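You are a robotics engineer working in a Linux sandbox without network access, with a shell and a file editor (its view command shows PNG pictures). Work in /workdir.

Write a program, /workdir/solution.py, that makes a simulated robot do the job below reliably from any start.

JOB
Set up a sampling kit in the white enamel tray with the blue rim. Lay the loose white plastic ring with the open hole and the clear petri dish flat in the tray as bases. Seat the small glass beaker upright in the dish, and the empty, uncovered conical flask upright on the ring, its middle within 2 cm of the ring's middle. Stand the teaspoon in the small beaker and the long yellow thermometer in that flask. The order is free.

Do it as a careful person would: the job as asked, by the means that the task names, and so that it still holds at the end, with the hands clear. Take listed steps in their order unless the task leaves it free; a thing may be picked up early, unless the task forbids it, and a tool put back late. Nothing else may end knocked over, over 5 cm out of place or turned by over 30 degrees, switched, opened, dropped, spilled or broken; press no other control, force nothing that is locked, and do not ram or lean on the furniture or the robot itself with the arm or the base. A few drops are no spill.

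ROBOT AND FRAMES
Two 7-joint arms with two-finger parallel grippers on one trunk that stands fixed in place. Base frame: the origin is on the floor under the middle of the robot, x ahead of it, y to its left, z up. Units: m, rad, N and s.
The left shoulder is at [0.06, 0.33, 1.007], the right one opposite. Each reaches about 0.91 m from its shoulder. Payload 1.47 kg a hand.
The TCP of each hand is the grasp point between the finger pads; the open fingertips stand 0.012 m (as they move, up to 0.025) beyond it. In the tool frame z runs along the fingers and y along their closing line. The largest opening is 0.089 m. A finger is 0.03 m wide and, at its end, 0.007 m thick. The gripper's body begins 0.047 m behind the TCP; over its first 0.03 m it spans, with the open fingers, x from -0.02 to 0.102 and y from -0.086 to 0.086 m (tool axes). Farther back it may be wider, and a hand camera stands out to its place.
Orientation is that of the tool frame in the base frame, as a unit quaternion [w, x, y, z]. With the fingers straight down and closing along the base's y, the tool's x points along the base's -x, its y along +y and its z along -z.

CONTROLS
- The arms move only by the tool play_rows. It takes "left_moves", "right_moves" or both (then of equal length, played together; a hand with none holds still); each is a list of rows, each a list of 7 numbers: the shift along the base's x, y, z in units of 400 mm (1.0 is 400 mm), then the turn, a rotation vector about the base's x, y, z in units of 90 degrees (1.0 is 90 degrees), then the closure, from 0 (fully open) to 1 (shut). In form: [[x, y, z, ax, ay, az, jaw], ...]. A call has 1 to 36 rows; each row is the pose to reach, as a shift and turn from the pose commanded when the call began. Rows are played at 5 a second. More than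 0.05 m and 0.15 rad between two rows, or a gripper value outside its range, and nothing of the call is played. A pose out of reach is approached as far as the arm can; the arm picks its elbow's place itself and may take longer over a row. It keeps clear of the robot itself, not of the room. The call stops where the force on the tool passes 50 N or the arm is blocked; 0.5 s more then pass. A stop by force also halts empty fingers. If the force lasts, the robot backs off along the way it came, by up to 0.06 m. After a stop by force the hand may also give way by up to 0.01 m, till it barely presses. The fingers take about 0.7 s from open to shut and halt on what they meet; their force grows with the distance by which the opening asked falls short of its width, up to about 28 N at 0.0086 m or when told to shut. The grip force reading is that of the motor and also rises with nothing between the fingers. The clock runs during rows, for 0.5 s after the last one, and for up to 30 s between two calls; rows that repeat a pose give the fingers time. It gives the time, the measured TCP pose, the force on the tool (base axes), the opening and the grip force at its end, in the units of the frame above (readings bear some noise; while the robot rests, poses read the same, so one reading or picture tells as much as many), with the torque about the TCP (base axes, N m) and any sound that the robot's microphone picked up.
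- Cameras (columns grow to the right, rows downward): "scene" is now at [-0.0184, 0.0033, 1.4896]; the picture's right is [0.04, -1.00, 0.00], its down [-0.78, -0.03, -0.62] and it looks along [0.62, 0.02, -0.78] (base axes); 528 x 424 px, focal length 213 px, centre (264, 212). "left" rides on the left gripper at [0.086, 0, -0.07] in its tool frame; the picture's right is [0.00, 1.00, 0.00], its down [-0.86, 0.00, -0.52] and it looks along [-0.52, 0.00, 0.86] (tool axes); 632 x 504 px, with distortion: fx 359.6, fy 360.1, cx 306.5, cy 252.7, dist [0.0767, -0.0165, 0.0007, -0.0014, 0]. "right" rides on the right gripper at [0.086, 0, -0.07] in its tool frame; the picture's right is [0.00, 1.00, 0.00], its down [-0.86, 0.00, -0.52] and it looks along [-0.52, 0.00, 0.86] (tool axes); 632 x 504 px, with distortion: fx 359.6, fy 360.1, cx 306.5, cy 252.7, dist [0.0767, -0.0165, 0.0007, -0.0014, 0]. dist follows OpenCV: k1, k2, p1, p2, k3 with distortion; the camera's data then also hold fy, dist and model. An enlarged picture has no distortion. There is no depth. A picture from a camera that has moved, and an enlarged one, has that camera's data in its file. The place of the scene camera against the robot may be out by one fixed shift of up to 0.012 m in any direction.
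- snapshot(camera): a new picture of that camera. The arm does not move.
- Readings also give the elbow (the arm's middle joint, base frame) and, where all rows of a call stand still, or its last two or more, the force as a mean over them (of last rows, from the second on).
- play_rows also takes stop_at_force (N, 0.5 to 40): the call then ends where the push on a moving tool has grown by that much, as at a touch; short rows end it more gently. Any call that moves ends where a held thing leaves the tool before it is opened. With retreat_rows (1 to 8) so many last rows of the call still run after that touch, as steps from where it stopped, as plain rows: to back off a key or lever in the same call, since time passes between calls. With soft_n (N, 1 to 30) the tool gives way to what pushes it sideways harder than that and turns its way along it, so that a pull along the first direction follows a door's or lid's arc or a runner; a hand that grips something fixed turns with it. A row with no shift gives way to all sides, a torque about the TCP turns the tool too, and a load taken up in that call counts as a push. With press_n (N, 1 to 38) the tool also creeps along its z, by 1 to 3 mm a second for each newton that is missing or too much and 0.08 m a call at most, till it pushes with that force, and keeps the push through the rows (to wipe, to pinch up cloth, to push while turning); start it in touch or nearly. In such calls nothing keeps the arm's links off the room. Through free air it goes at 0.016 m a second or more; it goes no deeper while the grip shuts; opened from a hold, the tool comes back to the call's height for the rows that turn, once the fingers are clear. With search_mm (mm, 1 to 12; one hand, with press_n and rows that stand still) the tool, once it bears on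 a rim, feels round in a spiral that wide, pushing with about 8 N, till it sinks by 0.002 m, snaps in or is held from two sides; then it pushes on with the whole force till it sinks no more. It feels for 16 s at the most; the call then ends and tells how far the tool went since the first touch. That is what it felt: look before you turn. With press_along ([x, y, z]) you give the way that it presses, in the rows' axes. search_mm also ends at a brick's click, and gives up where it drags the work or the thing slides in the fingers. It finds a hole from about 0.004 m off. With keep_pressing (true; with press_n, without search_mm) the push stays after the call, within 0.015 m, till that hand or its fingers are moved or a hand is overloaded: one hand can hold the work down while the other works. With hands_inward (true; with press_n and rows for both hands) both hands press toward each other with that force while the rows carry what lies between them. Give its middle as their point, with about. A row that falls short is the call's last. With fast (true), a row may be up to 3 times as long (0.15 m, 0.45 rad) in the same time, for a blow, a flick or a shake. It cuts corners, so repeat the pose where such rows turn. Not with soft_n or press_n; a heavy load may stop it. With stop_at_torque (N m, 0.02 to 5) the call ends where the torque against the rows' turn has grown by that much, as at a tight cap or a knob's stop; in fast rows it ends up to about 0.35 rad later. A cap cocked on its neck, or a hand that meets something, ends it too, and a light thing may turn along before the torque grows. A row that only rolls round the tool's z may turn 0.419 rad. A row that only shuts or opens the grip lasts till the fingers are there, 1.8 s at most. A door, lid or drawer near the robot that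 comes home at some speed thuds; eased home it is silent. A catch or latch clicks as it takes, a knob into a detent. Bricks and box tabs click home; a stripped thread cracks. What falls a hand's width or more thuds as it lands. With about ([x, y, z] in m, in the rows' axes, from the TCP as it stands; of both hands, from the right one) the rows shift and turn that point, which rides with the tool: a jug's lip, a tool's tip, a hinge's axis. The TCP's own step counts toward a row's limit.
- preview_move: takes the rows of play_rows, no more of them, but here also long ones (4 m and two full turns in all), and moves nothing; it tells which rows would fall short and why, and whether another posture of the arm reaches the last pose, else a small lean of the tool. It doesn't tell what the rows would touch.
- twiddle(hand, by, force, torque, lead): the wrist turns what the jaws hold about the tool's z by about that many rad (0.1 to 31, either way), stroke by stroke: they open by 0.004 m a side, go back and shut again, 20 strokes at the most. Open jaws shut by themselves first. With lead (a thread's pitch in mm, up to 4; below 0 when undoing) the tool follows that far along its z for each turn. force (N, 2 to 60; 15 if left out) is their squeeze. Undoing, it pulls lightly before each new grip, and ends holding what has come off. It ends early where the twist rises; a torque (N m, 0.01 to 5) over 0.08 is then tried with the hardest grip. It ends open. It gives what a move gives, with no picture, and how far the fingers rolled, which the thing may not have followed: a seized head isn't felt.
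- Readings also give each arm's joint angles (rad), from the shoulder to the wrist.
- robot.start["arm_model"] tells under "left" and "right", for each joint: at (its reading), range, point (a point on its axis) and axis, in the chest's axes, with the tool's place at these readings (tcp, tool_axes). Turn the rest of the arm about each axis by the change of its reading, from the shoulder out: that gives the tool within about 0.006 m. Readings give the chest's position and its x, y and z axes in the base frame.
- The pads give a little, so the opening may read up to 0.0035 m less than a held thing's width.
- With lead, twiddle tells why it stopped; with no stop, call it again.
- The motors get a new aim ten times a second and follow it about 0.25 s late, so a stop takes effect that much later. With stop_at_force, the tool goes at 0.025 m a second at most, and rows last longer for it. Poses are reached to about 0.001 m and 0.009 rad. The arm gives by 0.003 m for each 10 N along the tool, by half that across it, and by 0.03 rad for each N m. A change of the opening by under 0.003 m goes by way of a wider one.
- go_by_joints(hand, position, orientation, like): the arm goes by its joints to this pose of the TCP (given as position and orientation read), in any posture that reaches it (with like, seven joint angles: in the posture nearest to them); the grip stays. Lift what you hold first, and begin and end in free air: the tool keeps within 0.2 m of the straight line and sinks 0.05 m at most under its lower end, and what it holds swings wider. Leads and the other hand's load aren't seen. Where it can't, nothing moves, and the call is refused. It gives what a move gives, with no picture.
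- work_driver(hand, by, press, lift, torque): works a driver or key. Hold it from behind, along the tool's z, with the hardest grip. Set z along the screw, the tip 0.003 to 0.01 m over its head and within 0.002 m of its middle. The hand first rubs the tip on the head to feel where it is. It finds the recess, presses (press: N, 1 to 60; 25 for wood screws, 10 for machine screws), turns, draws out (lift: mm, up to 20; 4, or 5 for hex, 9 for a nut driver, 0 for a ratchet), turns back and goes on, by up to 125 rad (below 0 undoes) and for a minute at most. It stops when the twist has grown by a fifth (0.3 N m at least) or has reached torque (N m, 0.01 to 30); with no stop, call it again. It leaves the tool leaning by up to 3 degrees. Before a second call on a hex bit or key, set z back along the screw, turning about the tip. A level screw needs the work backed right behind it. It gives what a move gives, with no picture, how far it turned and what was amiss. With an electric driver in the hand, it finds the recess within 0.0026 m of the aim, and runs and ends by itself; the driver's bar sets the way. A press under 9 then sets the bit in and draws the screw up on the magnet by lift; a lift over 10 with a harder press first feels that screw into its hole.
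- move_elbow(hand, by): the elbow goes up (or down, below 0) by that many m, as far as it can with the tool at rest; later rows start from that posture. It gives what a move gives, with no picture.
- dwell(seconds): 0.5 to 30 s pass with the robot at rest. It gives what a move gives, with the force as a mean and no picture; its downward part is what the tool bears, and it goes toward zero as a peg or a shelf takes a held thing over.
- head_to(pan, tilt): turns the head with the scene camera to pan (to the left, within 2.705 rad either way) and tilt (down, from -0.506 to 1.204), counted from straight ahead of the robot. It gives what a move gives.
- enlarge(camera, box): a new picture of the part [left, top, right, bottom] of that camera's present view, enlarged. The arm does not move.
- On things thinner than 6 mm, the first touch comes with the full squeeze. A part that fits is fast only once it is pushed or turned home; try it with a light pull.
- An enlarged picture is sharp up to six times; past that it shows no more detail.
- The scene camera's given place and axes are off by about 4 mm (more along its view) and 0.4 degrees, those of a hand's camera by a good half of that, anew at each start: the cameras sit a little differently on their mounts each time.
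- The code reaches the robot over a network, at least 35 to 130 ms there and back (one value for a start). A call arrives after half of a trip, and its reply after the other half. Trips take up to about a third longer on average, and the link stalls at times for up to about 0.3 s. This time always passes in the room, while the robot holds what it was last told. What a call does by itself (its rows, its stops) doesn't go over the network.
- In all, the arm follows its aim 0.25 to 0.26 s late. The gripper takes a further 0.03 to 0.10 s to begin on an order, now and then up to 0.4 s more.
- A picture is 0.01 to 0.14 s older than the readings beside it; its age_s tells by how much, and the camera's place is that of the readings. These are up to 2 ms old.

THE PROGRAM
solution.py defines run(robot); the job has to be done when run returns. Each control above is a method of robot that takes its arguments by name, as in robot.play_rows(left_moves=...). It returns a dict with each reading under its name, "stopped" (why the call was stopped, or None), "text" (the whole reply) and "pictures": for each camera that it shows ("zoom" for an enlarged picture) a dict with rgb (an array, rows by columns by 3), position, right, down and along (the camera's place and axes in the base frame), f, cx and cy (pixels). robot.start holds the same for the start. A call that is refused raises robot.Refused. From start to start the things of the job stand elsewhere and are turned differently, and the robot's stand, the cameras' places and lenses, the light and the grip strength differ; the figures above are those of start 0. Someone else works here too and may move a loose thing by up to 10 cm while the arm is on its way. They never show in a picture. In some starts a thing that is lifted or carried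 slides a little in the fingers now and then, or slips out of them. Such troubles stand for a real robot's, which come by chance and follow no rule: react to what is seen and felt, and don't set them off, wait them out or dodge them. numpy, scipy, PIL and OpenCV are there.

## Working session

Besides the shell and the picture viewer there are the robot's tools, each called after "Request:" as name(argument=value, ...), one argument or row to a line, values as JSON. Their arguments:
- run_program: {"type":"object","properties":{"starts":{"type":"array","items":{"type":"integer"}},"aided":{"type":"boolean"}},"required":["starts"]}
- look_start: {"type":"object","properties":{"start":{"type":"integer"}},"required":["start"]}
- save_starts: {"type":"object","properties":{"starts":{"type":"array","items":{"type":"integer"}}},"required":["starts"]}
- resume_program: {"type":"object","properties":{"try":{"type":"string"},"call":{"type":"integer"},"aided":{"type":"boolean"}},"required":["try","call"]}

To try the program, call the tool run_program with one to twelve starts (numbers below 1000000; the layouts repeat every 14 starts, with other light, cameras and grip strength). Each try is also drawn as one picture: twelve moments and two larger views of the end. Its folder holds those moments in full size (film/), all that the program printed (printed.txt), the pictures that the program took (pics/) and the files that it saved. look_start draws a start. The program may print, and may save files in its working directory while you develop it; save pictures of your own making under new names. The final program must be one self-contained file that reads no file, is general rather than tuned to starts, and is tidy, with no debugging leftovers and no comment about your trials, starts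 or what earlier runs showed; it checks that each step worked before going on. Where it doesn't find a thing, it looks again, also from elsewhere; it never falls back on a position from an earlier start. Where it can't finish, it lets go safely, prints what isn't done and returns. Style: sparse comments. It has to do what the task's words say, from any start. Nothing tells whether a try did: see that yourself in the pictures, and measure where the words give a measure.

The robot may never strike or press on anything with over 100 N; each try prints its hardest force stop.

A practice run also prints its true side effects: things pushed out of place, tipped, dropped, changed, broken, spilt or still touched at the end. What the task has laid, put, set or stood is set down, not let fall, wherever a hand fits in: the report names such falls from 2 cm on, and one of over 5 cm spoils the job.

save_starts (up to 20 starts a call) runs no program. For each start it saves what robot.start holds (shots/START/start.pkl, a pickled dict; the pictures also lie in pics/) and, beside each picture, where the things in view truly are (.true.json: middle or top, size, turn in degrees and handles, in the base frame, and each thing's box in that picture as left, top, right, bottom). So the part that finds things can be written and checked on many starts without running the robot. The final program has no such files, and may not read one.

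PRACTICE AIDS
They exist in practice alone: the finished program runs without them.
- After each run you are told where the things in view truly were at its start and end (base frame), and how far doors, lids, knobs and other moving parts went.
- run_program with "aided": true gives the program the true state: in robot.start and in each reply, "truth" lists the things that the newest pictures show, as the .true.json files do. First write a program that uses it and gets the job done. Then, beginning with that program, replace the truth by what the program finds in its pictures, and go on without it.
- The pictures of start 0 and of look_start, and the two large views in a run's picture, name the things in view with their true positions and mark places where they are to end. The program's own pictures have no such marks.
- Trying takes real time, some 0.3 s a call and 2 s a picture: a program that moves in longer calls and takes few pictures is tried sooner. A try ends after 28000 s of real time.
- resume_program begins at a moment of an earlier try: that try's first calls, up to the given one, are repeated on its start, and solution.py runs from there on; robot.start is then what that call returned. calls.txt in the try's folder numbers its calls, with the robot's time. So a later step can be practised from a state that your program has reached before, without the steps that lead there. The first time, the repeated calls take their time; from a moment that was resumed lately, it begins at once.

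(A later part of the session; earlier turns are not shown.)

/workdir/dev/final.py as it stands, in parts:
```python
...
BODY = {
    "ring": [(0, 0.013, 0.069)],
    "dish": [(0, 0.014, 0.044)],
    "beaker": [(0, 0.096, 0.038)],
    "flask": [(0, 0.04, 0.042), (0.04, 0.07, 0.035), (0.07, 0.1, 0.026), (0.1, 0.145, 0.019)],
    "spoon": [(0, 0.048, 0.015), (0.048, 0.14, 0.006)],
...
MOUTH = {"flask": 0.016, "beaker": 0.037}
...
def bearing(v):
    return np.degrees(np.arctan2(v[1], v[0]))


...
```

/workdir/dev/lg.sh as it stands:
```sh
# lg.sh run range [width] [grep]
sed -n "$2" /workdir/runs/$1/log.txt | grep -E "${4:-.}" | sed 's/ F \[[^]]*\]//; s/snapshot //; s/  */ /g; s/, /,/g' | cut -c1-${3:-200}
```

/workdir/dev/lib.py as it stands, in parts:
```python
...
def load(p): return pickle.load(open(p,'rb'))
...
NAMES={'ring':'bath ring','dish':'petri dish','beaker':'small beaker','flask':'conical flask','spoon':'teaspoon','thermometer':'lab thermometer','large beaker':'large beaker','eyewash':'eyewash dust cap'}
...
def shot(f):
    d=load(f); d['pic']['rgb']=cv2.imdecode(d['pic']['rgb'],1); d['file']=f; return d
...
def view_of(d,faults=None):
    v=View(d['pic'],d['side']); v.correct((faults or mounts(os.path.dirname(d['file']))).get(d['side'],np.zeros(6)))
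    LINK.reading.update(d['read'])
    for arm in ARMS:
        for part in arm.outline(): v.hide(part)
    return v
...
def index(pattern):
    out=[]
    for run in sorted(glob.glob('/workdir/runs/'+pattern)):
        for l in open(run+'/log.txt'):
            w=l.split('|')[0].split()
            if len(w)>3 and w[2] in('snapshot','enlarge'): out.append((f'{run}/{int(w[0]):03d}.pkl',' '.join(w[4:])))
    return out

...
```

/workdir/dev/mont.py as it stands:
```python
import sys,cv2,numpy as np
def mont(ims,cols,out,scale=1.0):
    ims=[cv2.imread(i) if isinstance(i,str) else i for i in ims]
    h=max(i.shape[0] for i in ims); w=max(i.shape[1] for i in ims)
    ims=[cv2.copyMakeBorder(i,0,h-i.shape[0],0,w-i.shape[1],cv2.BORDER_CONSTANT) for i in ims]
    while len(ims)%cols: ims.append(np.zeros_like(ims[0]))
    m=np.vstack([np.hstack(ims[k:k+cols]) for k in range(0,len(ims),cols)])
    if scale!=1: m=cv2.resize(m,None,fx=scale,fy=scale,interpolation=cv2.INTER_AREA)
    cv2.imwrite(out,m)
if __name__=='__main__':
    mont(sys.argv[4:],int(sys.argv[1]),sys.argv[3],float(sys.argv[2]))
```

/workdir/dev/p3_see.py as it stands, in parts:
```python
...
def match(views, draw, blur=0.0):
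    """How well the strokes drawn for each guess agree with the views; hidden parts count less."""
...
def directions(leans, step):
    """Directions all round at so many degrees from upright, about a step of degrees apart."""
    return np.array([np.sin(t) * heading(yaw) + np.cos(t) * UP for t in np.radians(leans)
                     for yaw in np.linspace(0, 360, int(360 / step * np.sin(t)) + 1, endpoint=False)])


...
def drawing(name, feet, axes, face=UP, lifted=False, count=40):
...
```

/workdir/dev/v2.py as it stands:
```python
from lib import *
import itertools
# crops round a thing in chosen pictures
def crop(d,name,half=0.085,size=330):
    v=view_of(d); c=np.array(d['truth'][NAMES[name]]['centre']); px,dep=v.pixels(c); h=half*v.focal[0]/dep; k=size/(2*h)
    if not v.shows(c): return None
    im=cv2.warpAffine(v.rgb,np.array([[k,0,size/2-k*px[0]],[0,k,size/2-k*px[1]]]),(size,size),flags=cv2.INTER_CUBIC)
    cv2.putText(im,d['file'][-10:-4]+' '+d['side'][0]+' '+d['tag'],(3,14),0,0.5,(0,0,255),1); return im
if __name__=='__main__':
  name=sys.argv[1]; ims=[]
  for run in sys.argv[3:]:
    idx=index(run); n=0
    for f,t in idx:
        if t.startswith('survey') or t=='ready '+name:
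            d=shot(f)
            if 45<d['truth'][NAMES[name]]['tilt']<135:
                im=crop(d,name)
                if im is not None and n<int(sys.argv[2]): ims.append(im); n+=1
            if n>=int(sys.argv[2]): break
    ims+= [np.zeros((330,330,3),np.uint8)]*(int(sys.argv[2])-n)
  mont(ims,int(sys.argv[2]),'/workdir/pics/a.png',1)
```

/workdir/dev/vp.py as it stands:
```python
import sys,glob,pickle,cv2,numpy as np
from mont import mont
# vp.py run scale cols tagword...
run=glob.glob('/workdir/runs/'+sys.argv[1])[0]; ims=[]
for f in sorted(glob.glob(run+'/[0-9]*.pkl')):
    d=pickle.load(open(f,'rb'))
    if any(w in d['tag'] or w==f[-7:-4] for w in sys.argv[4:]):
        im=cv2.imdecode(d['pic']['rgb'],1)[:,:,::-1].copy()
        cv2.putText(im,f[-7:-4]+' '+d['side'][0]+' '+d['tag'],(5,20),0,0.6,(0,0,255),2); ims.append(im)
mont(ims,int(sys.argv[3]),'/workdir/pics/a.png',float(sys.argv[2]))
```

View /workdir/pics/a.png

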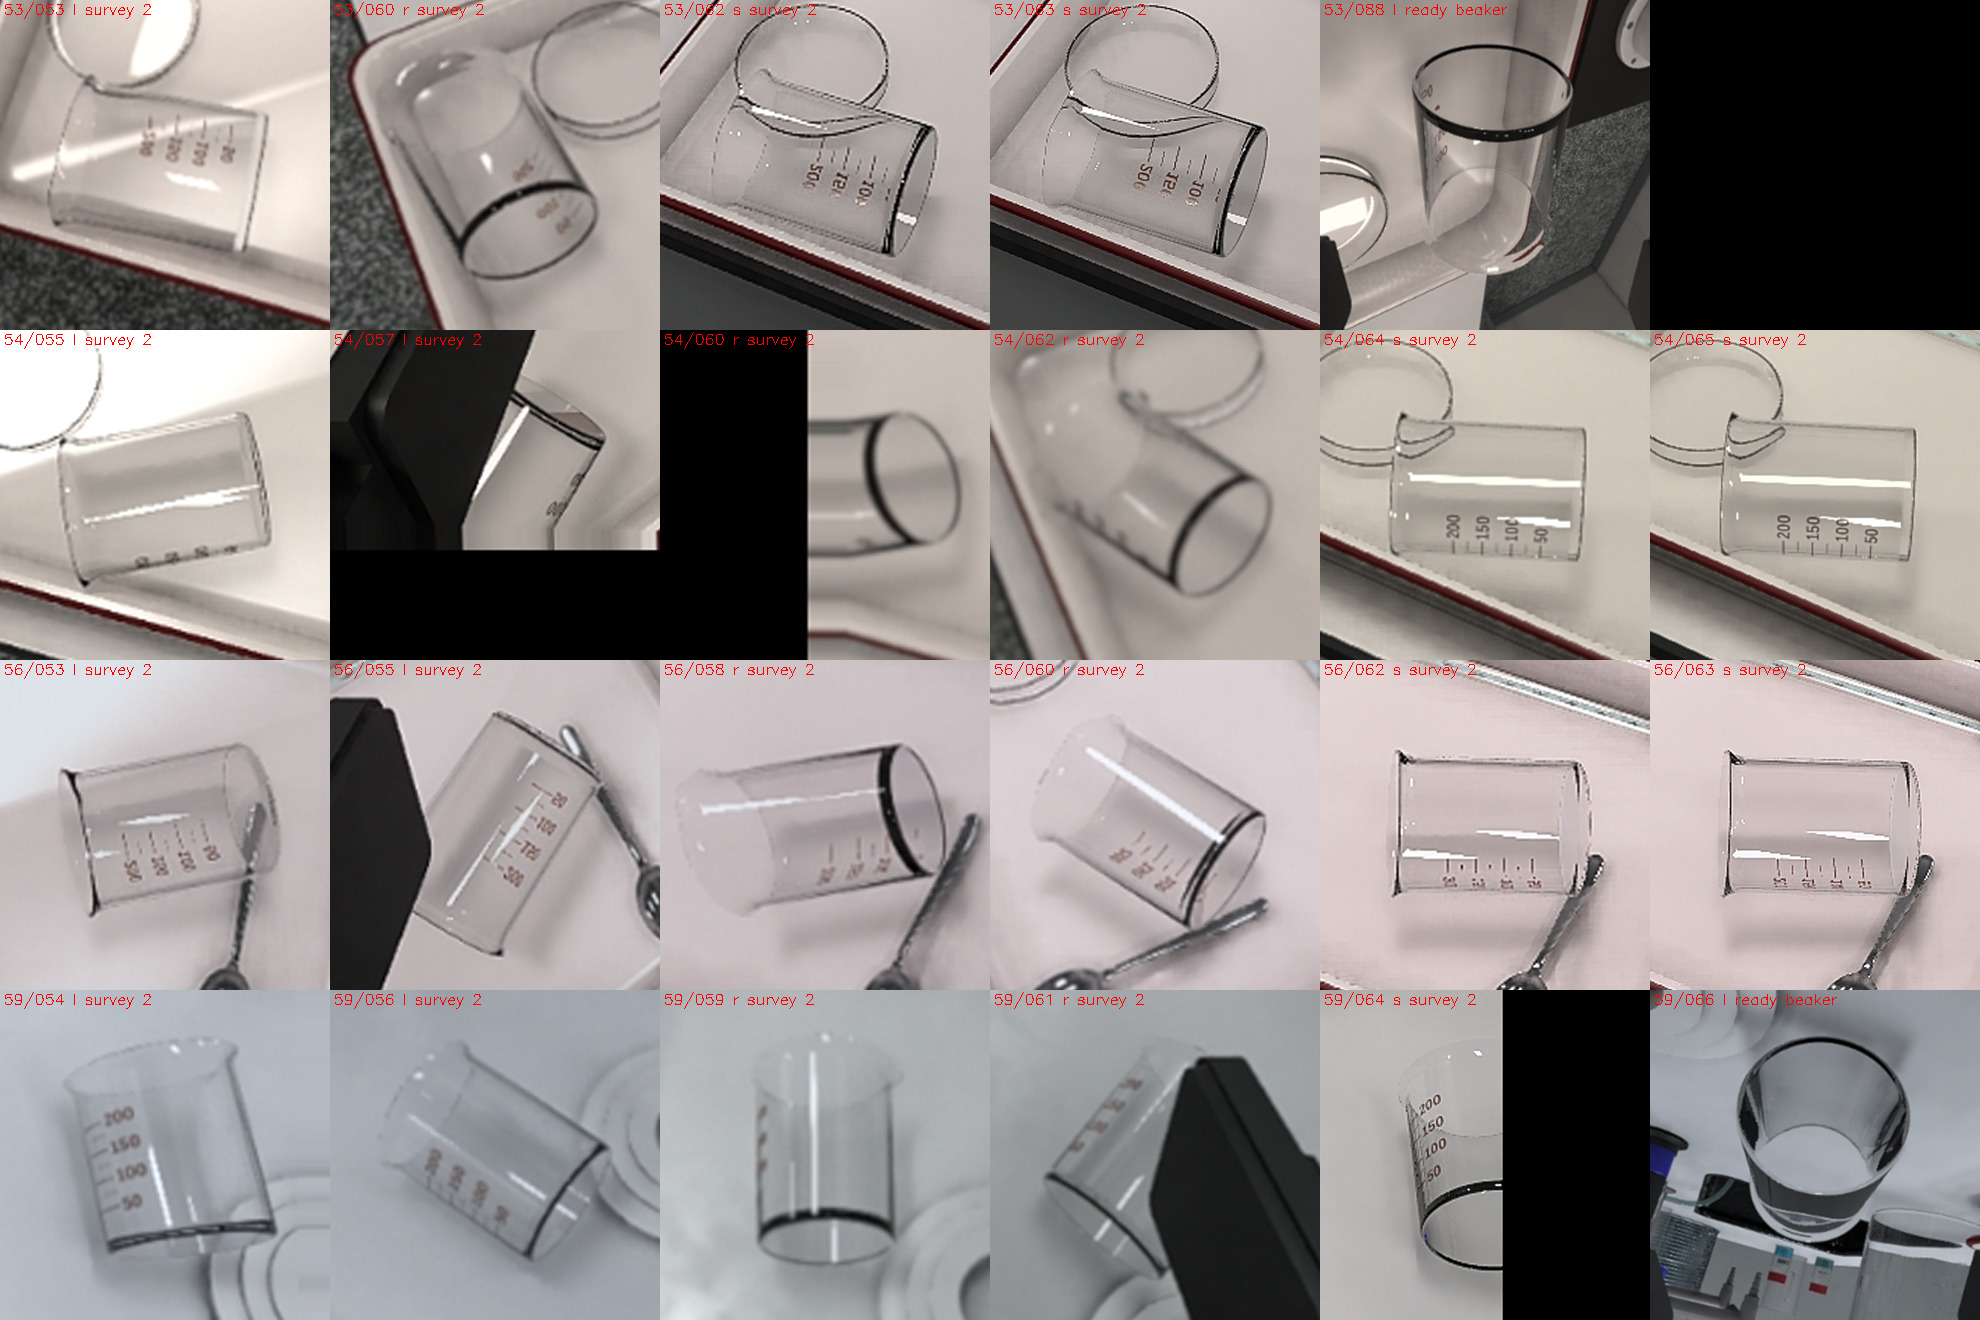

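```bash
cd /workdir/dev; for s in 54 56 59 53; do echo "== $s"; n=$(grep -n "forced drop of flask" ../runs/022_start$s/log.txt | head -1 | cut -d: -f1); sh lg.sh 022_start$s "$((n-1)),+230p" 170 "TROUBLE|plan|lower|askew|in_hand|\['|STOP|settle (ring) False" | head -$([ $s = 53 ] && echo 5 || echo 36); done
```

```text
== 54
156 426.9 r 16 [0.4947,0.1847,1.0686] open 0.0883 ['flask [0.572,0.22,0.886] y141 t97 z0.829','thermometer [0.589,0.295,0.859] y-88 t0 z0.854']
TROUBLE forced drop of flask
 askew flask 0.22 [0.45 0.217 0.925] lean 2 err [-121,-3,39] 46.2s
 askew flask 0.28 [0.567 0.215 0.891] lean 95 err [-4,-5,5] 107.8s
 plan flask left yaw 45 tilt 36 n 1 2.7s
192 549.0 l 3 [0.5887,0.2537,0.898] open 0.0418 ['flask [0.573,0.219,0.887] y141 t97 z0.83','thermometer [0.591,0.293,0.859] y-88 t0 z0.854']
193 551.4 l 9 [0.5883,0.2541,0.9996] open 0.0418 ['flask [0.572,0.219,0.989] y141 t97 z0.932']
194 558.1 l 25 [0.4624,0.2279,1.0604] open 0.0418 ['flask [0.467,0.244,1.024] y-154 t2 z0.95']
 in_hand flask 0.51 [0.477 0.286 1.026] lean 31 err [10,42,2] 2.7s
 lower flask False yaw 75 above 0.0978 3.4s
197 562.8 l 1 [0.4624,0.2276,1.0658] open 0.0418 ['flask [0.467,0.244,1.029] y-154 t2 z0.955']
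TROUBLE there is no way on with the flask
198 572.5 l 36 [0.5671,0.2643,1.024] open 0.0418 ['flask [0.546,0.232,1.015] y134 t101 z0.949']
199 575.3 l 11 [0.5923,0.2737,1.0162] open 0.0418 ['flask [0.566,0.244,1.023] y122 t122 z0.946']
200 583.3 l 36 sf [0.592,0.2738,0.9437] open 0.0418 ['flask [0.566,0.244,0.95] y122 t122 z0.874']
201 588.7 l 36 sf [0.5929,0.2736,0.901] open 0.0411 STOP row 24 (left hand): touch ['flask [0.567,0.243,0.907] y123 t119 z0.831']
202 590.1 l 3 [0.5929,0.2736,0.9014] open 0.0705 ['flask [0.577,0.214,0.887] y80 t97 z0.836','thermometer [0.586,0.291,0.859] y-89 t0 z0.854']
 askew flask 0.27 [0.573 0.206 0.89 ] lean 97 err [-4,-8,3] 15.6s
 plan flask left yaw 69 tilt 31 n 1 2.7s
224 662.4 l 9 [0.5839,0.2531,0.9946] open 0.0394 ['flask [0.577,0.213,0.986] y74 t97 z0.935']
225 668.2 l 25 [0.462,0.2246,1.0672] open 0.0394 ['flask [0.466,0.24,1.029] y-76 t1 z0.956']
 in_hand flask 0.31 [0.465 0.233 1.035] lean 0 err [-1,-6,6] 2.5s
 settle ring False stayed 0.08 err [2,0,-1] 0.1s
TROUBLE the ring is out of sight
228 679.4 l 36 [0.5791,0.2373,0.9928] open 0.0394 ['flask [0.572,0.197,0.984] y74 t97 z0.933']
229 687.1 l 36 sf [0.5794,0.237,0.922] open 0.0394 ['flask [0.572,0.197,0.913] y74 t97 z0.862']
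230 690.8 l 36 sf [0.5797,0.2375,0.8974] open 0.0394 STOP row 15 (left hand): touch ['flask [0.572,0.197,0.888] y75 t96 z0.838']
231 692.4 l 3 [0.579,0.237,0.8975] open 0.0702 ['flask [0.577,0.196,0.887] y28 t97 z0.833']
 askew flask 0.26 [0.57 0.18 0.885] lean 105 err [-7,-16,-2] 10.9s
 plan flask NONE 2.0s
 plan flask NONE 2.2s
TROUBLE no arm can bring the flask to its place
 askew flask 0.26 [0.571 0.181 0.883] lean 104 err [-6,-15,-4] 10.8s
 plan flask NONE 1.8s
 plan flask NONE 1.8s
TROUBLE no arm can bring the flask to its place
== 56
378 936.0 l 11 [0.5172,-0.0912,1.0692] open 0.0886 ['heard: thud'] ['flask [0.541,-0.014,0.88] y164 t99 z0.81']
TROUBLE forced drop of flask
 askew flask 0.29 [ 0.541 -0.022 0.88 ] lean 98 err [0,-8,0] 47.9s
 plan flask left yaw 84 tilt 8 n 1 3.5s
400 1008.9 l 3 [0.5438,0.0254,0.8809] open 0.0375 ['flask [0.539,-0.014,0.88] y164 t99 z0.81']
401 1011.3 l 9 [0.5434,0.026,0.9796] open 0.0375 ['flask [0.539,-0.013,0.979] y164 t99 z0.909']
402 1017.0 l 24 [0.4647,0.2259,1.0681] open 0.0375 ['flask [0.466,0.232,1.029] y-150 t1 z0.955']
 in_hand flask 0.39 [0.47 0.232 0.999] lean 39 err [4,0,-30] 1.9s
 settle ring False stayed 0.05 err [0,0,-2] 0.1s
TROUBLE the ring is out of sight
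405 1024.8 l 22 [0.5423,0.0323,1.0223] open 0.0375 ['flask [0.538,0.003,0.997] y-161 t60 z0.91']
406 1032.6 l 36 sf [0.5416,0.0323,0.9509] open 0.0375 ['flask [0.538,0.003,0.926] y-161 t60 z0.838']
407 1034.2 l 36 sf [0.5414,0.0323,0.9455] open 0.0375 STOP row 4 (left hand): touch ['flask [0.537,0.003,0.92] y-161 t60 z0.833']
408 1035.8 l 3 [0.5414,0.0323,0.9454] open 0.0702 ['flask [0.542,0.029,0.899] y178 t84 z0.832']
 askew flask 0.32 [0.541 0.021 0.897] lean 83 err [-1,-8,-2] 15.6s
 plan flask left yaw 62 tilt 55 n 1 3.9s
431 1110.1 l 10 [0.5497,0.0944,1.0125] open 0.0373 ['flask [0.546,0.032,0.986] y-169 t73 z0.908']
432 1117.9 l 34 [0.4682,0.2406,1.0891] open 0.0373 ['flask [0.479,0.223,1.024] y90 t12 z0.941']
 in_hand flask 0.41 [0.48 0.222 1.019] lean 12 err [0,-2,-5] 2.7s
435 1124.3 l 10 [0.4704,0.2398,1.0917] open 0.0373 ['flask [0.473,0.234,1.024] y91 t1 z0.95']
 in_hand flask 0.44 [0.472 0.233 1.014] lean 1 err [-1,-1,-10] 3.9s
438 1130.5 l 1 [0.4715,0.2384,1.0962] open 0.0373 ['flask [0.474,0.233,1.028] y91 t1 z0.954']
439 1134.3 l 16 sf [0.4714,0.2392,1.0344] open 0.0373 ['flask [0.474,0.234,0.966] y91 t1 z0.893']
 in_hand flask 0.40 [0.47 0.232 0.965] lean 4 err [-4,-2,-1] 3.0s
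442 1139.6 l 3 [0.4701,0.2389,1.0255] open 0.0373 ['flask [0.477,0.234,0.958] y91 t3 z0.883']
 in_hand flask 0.39 [0.476 0.234 0.952] lean 3 err [0,0,-5] 2.8s
445 1144.7 l 3 [0.4704,0.2384,1.0297] open 0.0373 ['flask [0.474,0.233,0.962] y91 t1 z0.889']
 in_hand flask 0.40 [0.473 0.232 0.953] lean 1 err [-1,-1,-9] 2.6s
449 1155.5 l 36 sf [0.4701,0.2378,1.0084] open 0.0373 STOP row 28 (left hand): touch ['flask [0.473,0.233,0.94] y91 t1 z0.866']
 lower flask True yaw -60 above -0.0058 19.6s
450 1157.2 l 3 [0.4701,0.2377,1.0084] open 0.0702 ['flask [0.473,0.235,0.939] y91 t0 z0.867']
== 59
183 480.1 r 18 [0.5024,0.0599,1.0717] open 0.0888 ['heard: thud'] ['flask [0.628,0.047,0.898] y-36 t84 z0.834']
TROUBLE forced drop of flask
184 481.7 r 3 [0.5025,0.0595,1.0714] open 0.0699 ['flask [0.636,0.043,0.898] y-30 t85 z0.833']
 askew flask 0.20 [0.429 0.172 0.921] lean 12 err [-207,129,23] 63.8s
 askew flask 0.25 [0.636 0.036 0.895] lean 86 err [0,-7,-3] 117.6s
 askew beaker 0.59 [0.517 0.406 0.907] lean 6 err [-2,-2,-3] 9.9s
 askew flask 0.26 [0.636 0.036 0.895] lean 86 err [0,-7,-3] 139.4s
 askew beaker 0.59 [0.517 0.406 0.907] lean 6 err [-2,-2,-3] 7.3s
 askew flask 0.20 [0.492 0.261 0.932] lean 19 err [-144,218,34] 127.5s
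 askew beaker 0.60 [0.517 0.406 0.906] lean 6 err [-2,-2,-4] 7.2s
 plan beaker right yaw 72 tilt 62 n 1 1.7s
 plan beaker right yaw 90 tilt 60 n 1 1.7s
247 709.5 r 3 [0.5177,0.3986,0.924] open 0.07 ['dish [0.517,0.413,0.861] y-64 t0 z0.854']
248 711.9 r 8 [0.5187,0.3984,1.0031] open 0.07 ['beaker [0.519,0.409,0.99] y-154 t172 z0.936']
249 713.4 r 4 [0.5198,0.4051,0.9981] open 0.07 ['beaker [0.522,0.415,0.984] y-169 t172 z0.93']
 in_hand beaker 0.48 [0.52 0.412 0.98 ] lean 8 err [-2,-3,-4] 2.7s
252 719.1 r 6 [0.5174,0.4086,0.9965] open 0.07 ['beaker [0.521,0.417,0.982] y-169 t176 z0.931']
 in_hand beaker 0.44 [0.519 0.414 0.977] lean 1 err [-2,-3,-5] 2.2s
255 723.6 r 1 [0.517,0.4074,0.9985] open 0.07 ['beaker [0.52,0.415,0.984] y-169 t177 z0.934']
256 727.2 r 15 sf [0.5171,0.4073,0.9414] open 0.0695 ['beaker [0.519,0.413,0.925] y-164 t176 z0.874']
 in_hand beaker 0.43 [0.519 0.411 0.921] lean 0 err [0,-2,-4] 2.1s
260 734.9 r 36 sf [0.5169,0.4092,0.9312] open 0.0695 STOP row 15 (right hand): touch ['beaker [0.519,0.415,0.915] y-164 t177 z0.864']
262 740.5 r 16 sf [0.5169,0.4096,0.931] open 0.0695 STOP row 6 (right hand): touch 
 lower beaker True yaw 75 above 0.0060 10.0s
263 742.1 r 3 [0.5169,0.4096,0.931] open 0.089 ['dish [0.523,0.415,0.861] y-65 t0 z0.854','beaker [0.52,0.413,0.911] y-165 t171 z0.857']
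 plan beaker right yaw 93 tilt 68 n 1 1.7s
 plan beaker right yaw 90 tilt 60 n 1 2.1s
276 775.1 r 3 [0.5151,0.4065,0.9249] open 0.0687 ['dish [0.517,0.414,0.861] y-64 t0 z0.854','beaker [0.515,0.413,0.907] y-165 t178 z0.857']
277 777.4 r 8 [0.5155,0.4066,1.004] open 0.0687 ['beaker [0.516,0.414,0.986] y-165 t178 z0.937']
278 779.0 r 4 [0.5151,0.4068,1.0004] open 0.0687 ['beaker [0.517,0.414,0.982] y180 t179 z0.933']
 in_hand beaker 0.49 [0.515 0.41 0.979] lean 3 err [-2,-4,-3] 2.9s
281 784.4 r 3 [0.5163,0.411,1.0012] open 0.0687 ['beaker [0.519,0.418,0.983] y180 t176 z0.932']
 in_hand beaker 0.45 [0.518 0.416 0.979] lean 2 err [-1,-2,-4] 2.3s
284 789.2 r 3 [0.5173,0.41,1.002] open 0.0687 ['beaker [0.519,0.417,0.984] y180 t178 z0.935']
 in_hand beaker 0.50 [0.518 0.414 0.98 ] lean 3 err [-1,-3,-4] 2.6s
287 794.0 r 3 [0.5165,0.4103,1.0023] open 0.0687 ['beaker [0.52,0.417,0.984] y180 t176 z0.933']
== 53
431 976.2 r 12 [0.5367,-0.0101,1.0699] open 0.0887 ['heard: thud'] ['flask [0.435,-0.156,0.88] y-11 t99 z0.811']
TROUBLE forced drop of flask
432 977.6 r 3 [0.5368,-0.0111,1.07] open 0.0698 ['heard: crash'] ['flask [-104.061,-5.645,-59.959] y133 t56 z-60.045']
 askew flask 0.13 [ 0.479 -0.07 0.881] lean 100 err [104540,5575,60840] 56.8s
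 askew beaker 0.60 [0.459 0.335 0.909] lean 16 err [-2,-4,-3] 8.8s
```

```bash
cd /workdir/dev; export OMP_NUM_THREADS=1; sed -i 's/def crop(d,name,half=0.085/def crop(d,name,half=0.1/' v2.py; python v2.py flask 6 022_start54 022_start56 022_start59 021_start64; cp ../pics/a.png ../pics/b.png; python vp.py 022_start54 0.62 4 195 196 226 227 074 075 078 079
```

```text
(no output)
```

View /workdir/pics/b.png

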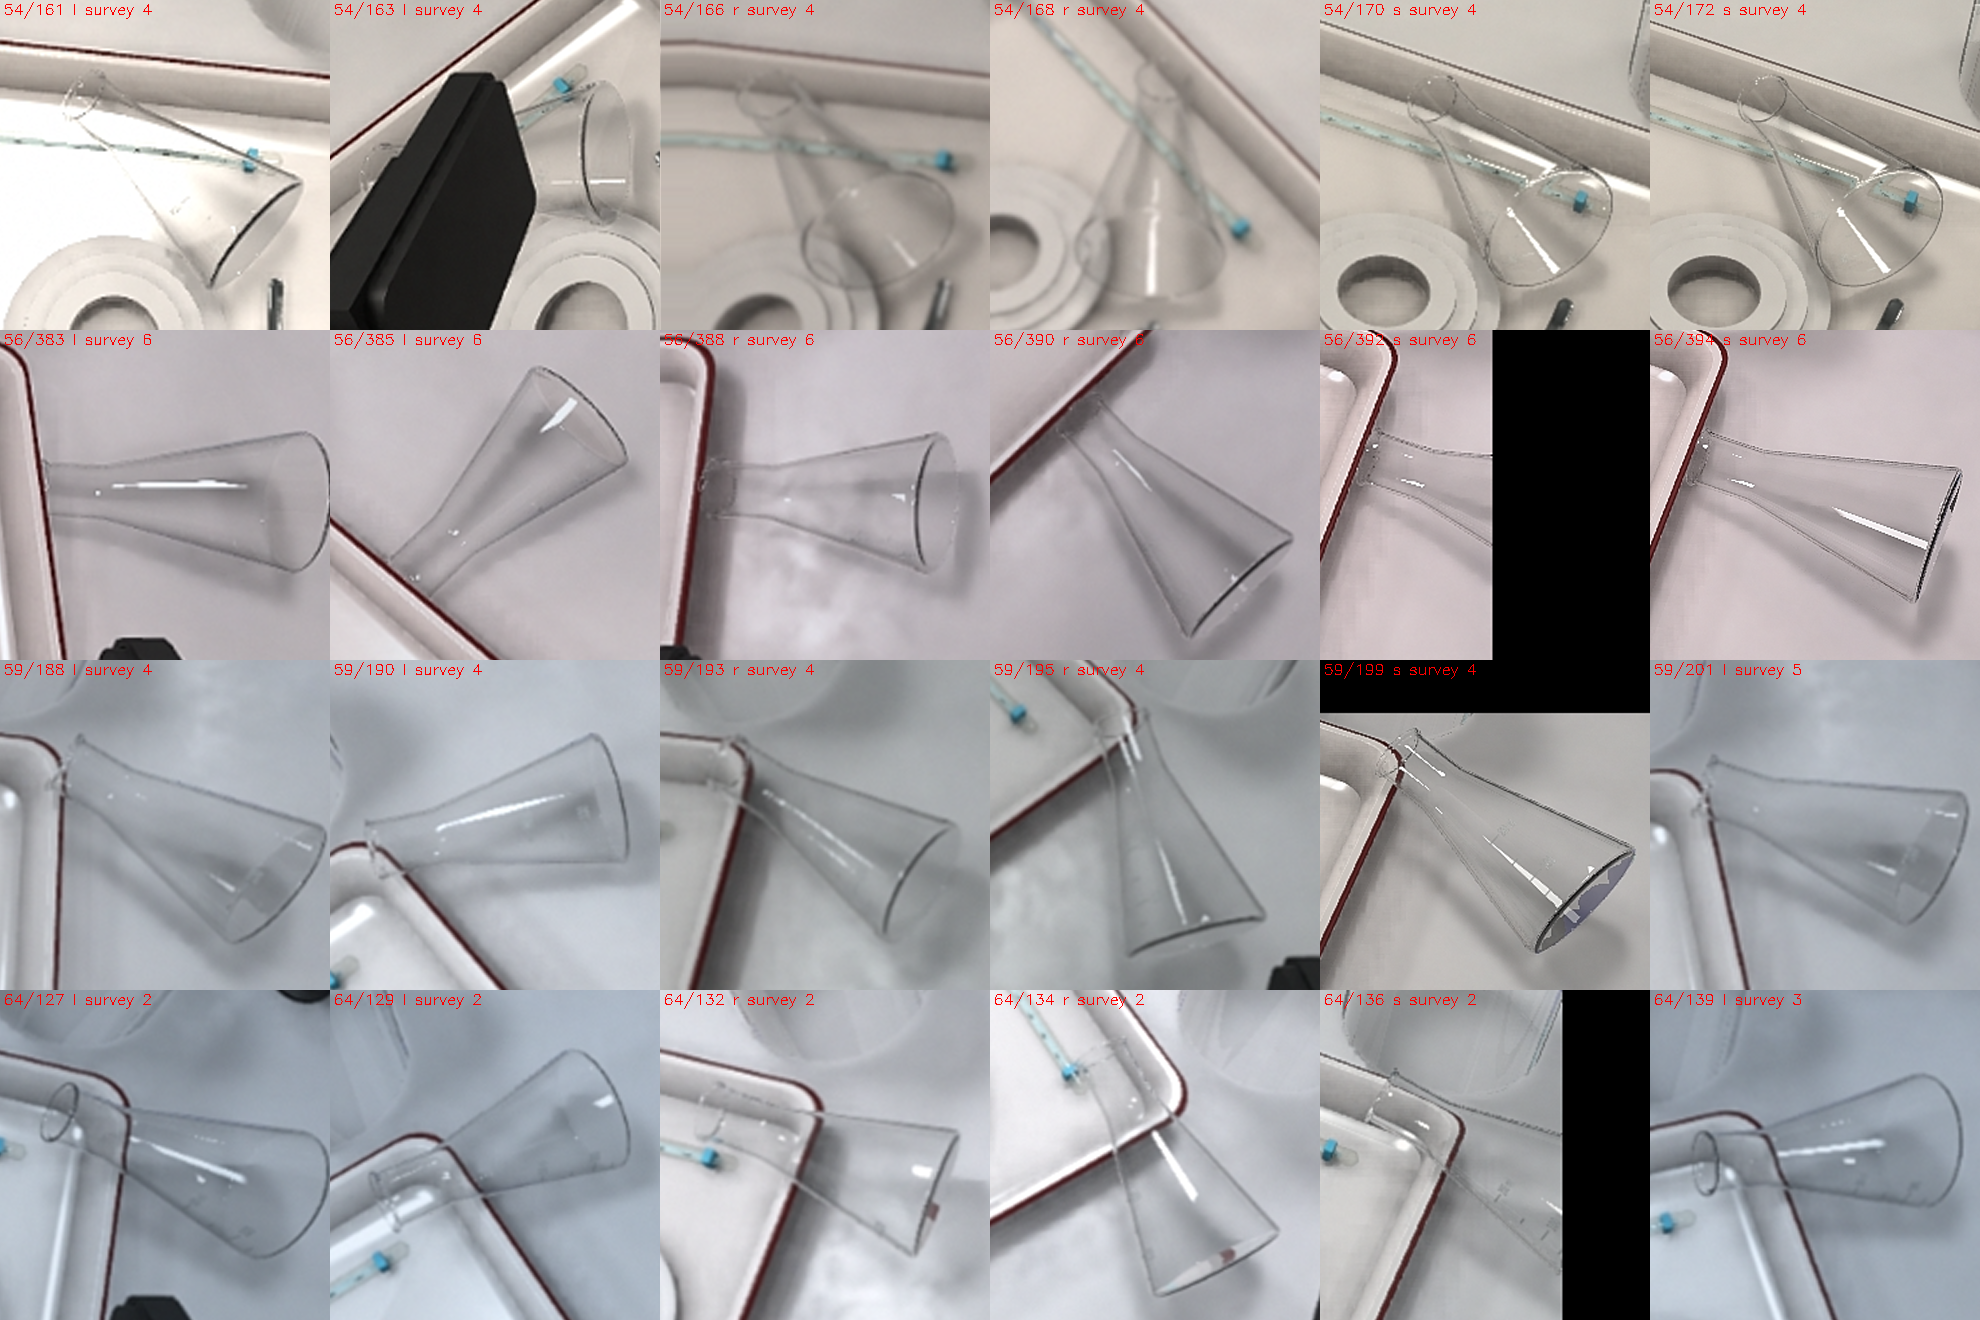

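View /workdir/pics/a.png

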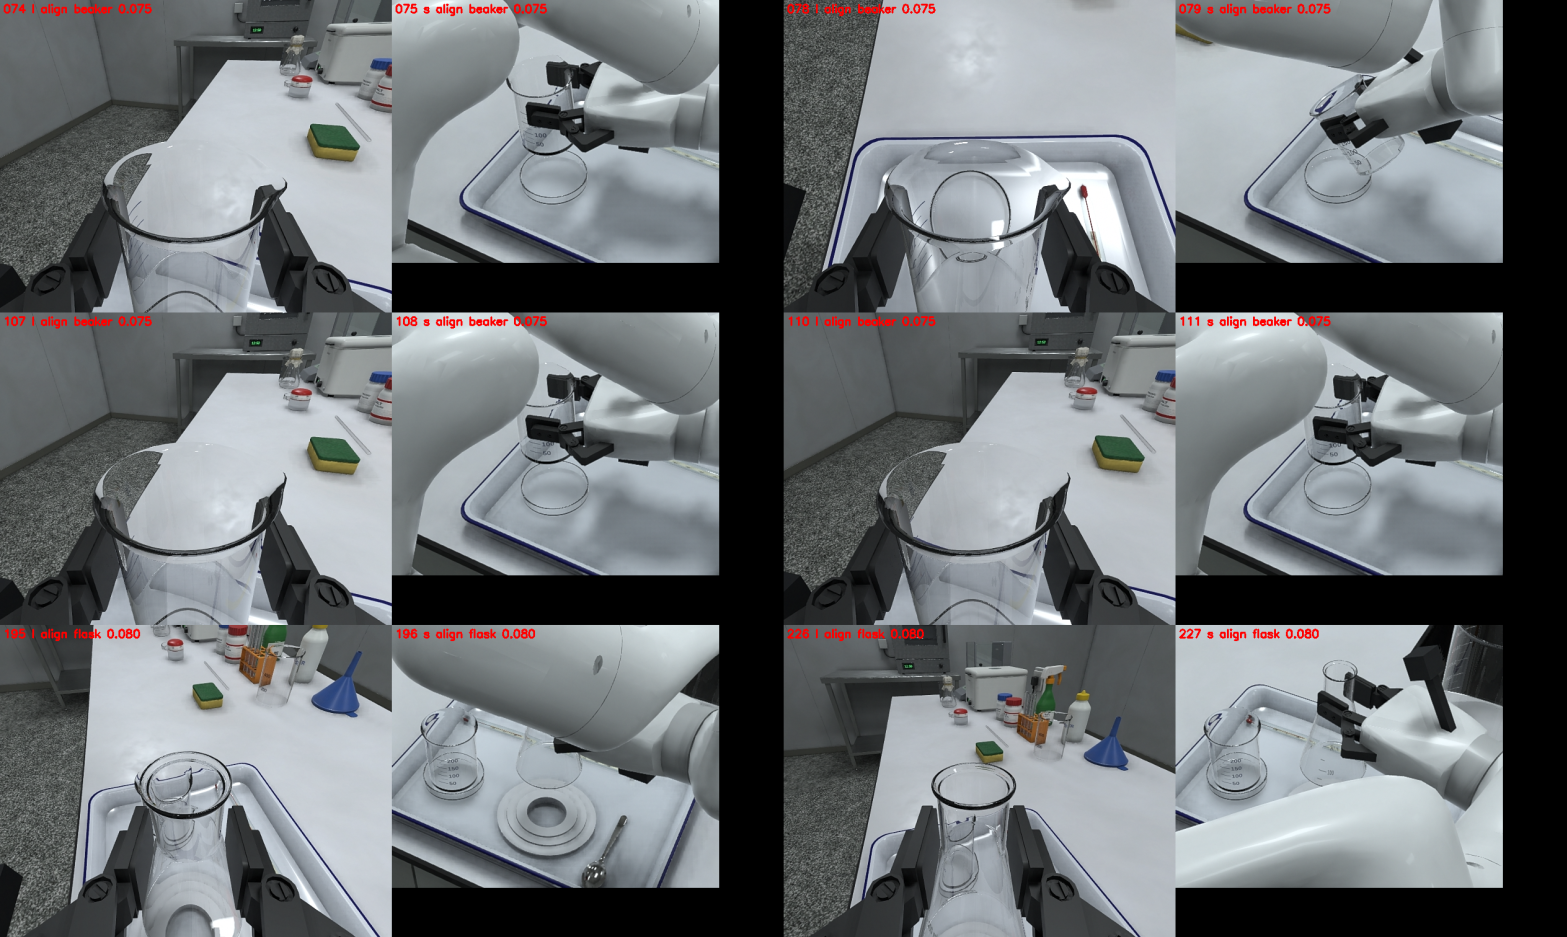

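```bash
cd /workdir/dev; export OMP_NUM_THREADS=1; cat > t62.py <<'E'
from lib import *
import itertools
# collect lying cases with their true poses
cases=[]
for run in ['021_start64','022_start53','022_start54','022_start56','022_start59']:
    idx=[(f,t) for f,t in index(run) if t.startswith('survey')]
    groups=[(tag,[f for f,_ in g]) for tag,g in itertools.groupby(idx,key=lambda x:x[1])]; seen=[]
    for tag,fs in groups[1:]:
        T=load(fs[-1])['truth']
        for name in MOUTH:
            t=T[NAMES[name]]
            if not 45<t['tilt']<135 or t['centre'][2]<0.8 or sum(np.abs(np.array(t['centre'])-c).max()<0.003 for c in seen)>1: continue
            seen.append(np.array(t['centre'])); vs=[view_of(shot(f)) for f in fs]; L=BODY[name][-1][1]
            ax=directions([t['tilt']],0.5); sc=match(vs,drawing(name,np.array(t['centre'])-L/2*ax,ax,lifted=True),0.002)
            k=np.argmax(sc); opp=np.where(ax@ax[k]<-0.5,sc,-1); j=np.argmax(opp)
            print(run,tag,name,t['centre'],t['tilt'],t['yaw'],'%.0f %.2f | %.0f %.2f'%(bearing(ax[k]),sc[k],bearing(ax[j]),sc[j]),flush=True)
            cases.append(dict(run=run,tag=tag,name=name,fs=fs,first=groups[0][1],centre=np.array(t['centre']),axis=ax[k],other=ax[j]))
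pickle.dump(cases,open('lying.pkl','wb'))
E
python t62.py
```

```text
021_start64 survey 2 flask [0.565, 0.049, 0.903] 80 -36.0 85 0.14 | -67 0.11
021_start64 survey 3 flask [0.565, 0.049, 0.903] 80 -36.0 85 0.16 | -70 0.10
022_start53 survey 2 beaker [0.373, 0.297, 0.89] 88 8.0 94 0.38 | -87 0.35
022_start54 survey 2 beaker [0.422, 0.288, 0.89] 88 -155.0 -69 0.32 | 120 0.31
022_start54 survey 3 beaker [0.427, 0.284, 0.89] 88 -166.0 -76 0.31 | 104 0.29
022_start54 survey 4 flask [0.571, 0.22, 0.886] 97 141.0 58 0.17 | -88 0.06
022_start54 survey 5 flask [0.571, 0.22, 0.886] 97 141.0 58 0.17 | -87 0.05
022_start54 survey 6 flask [0.577, 0.214, 0.887] 97 80.0 72 0.20 | -112 0.07
022_start54 survey 7 flask [0.577, 0.196, 0.887] 97 28.0 70 0.21 | -87 0.09
022_start54 survey 8 flask [0.577, 0.196, 0.887] 97 28.0 75 0.19 | -119 0.09
022_start56 survey 2 beaker [0.482, 0.192, 0.89] 88 -165.0 116 0.51 | -66 0.45
022_start56 survey 3 beaker [0.478, 0.197, 0.891] 88 -163.0 114 0.49 | -69 0.43
022_start56 survey 4 beaker [0.475, 0.201, 0.89] 88 -162.0 111 0.56 | -70 0.47
022_start56 survey 5 beaker [0.478, 0.2, 0.891] 88 -165.0 108 0.51 | -74 0.40
022_start56 survey 6 flask [0.541, -0.014, 0.88] 99 164.0 82 0.25 | -96 0.16
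022_start56 survey 7 flask [0.542, 0.029, 0.899] 84 178.0 82 0.20 | -119 0.15
022_start59 survey 2 beaker [0.603, -0.058, 0.887] 88 107.0 16 0.39 | -163 0.29
022_start59 survey 4 flask [0.636, 0.043, 0.898] 85 -30.0 64 0.18 | -90 0.17
022_start59 survey 5 flask [0.636, 0.043, 0.898] 85 -30.0 64 0.18 | -91 0.16
022_start59 survey 9 flask [0.636, 0.028, 0.88] 99 -14.0 69 0.22 | -77 0.15
022_start59 survey 10 flask [0.666, 0.022, 0.88] 99 -24.0 66 0.19 | -76 0.10
022_start59 survey 11 flask [0.666, 0.022, 0.88] 99 -24.0 66 0.20 | -76 0.11
```

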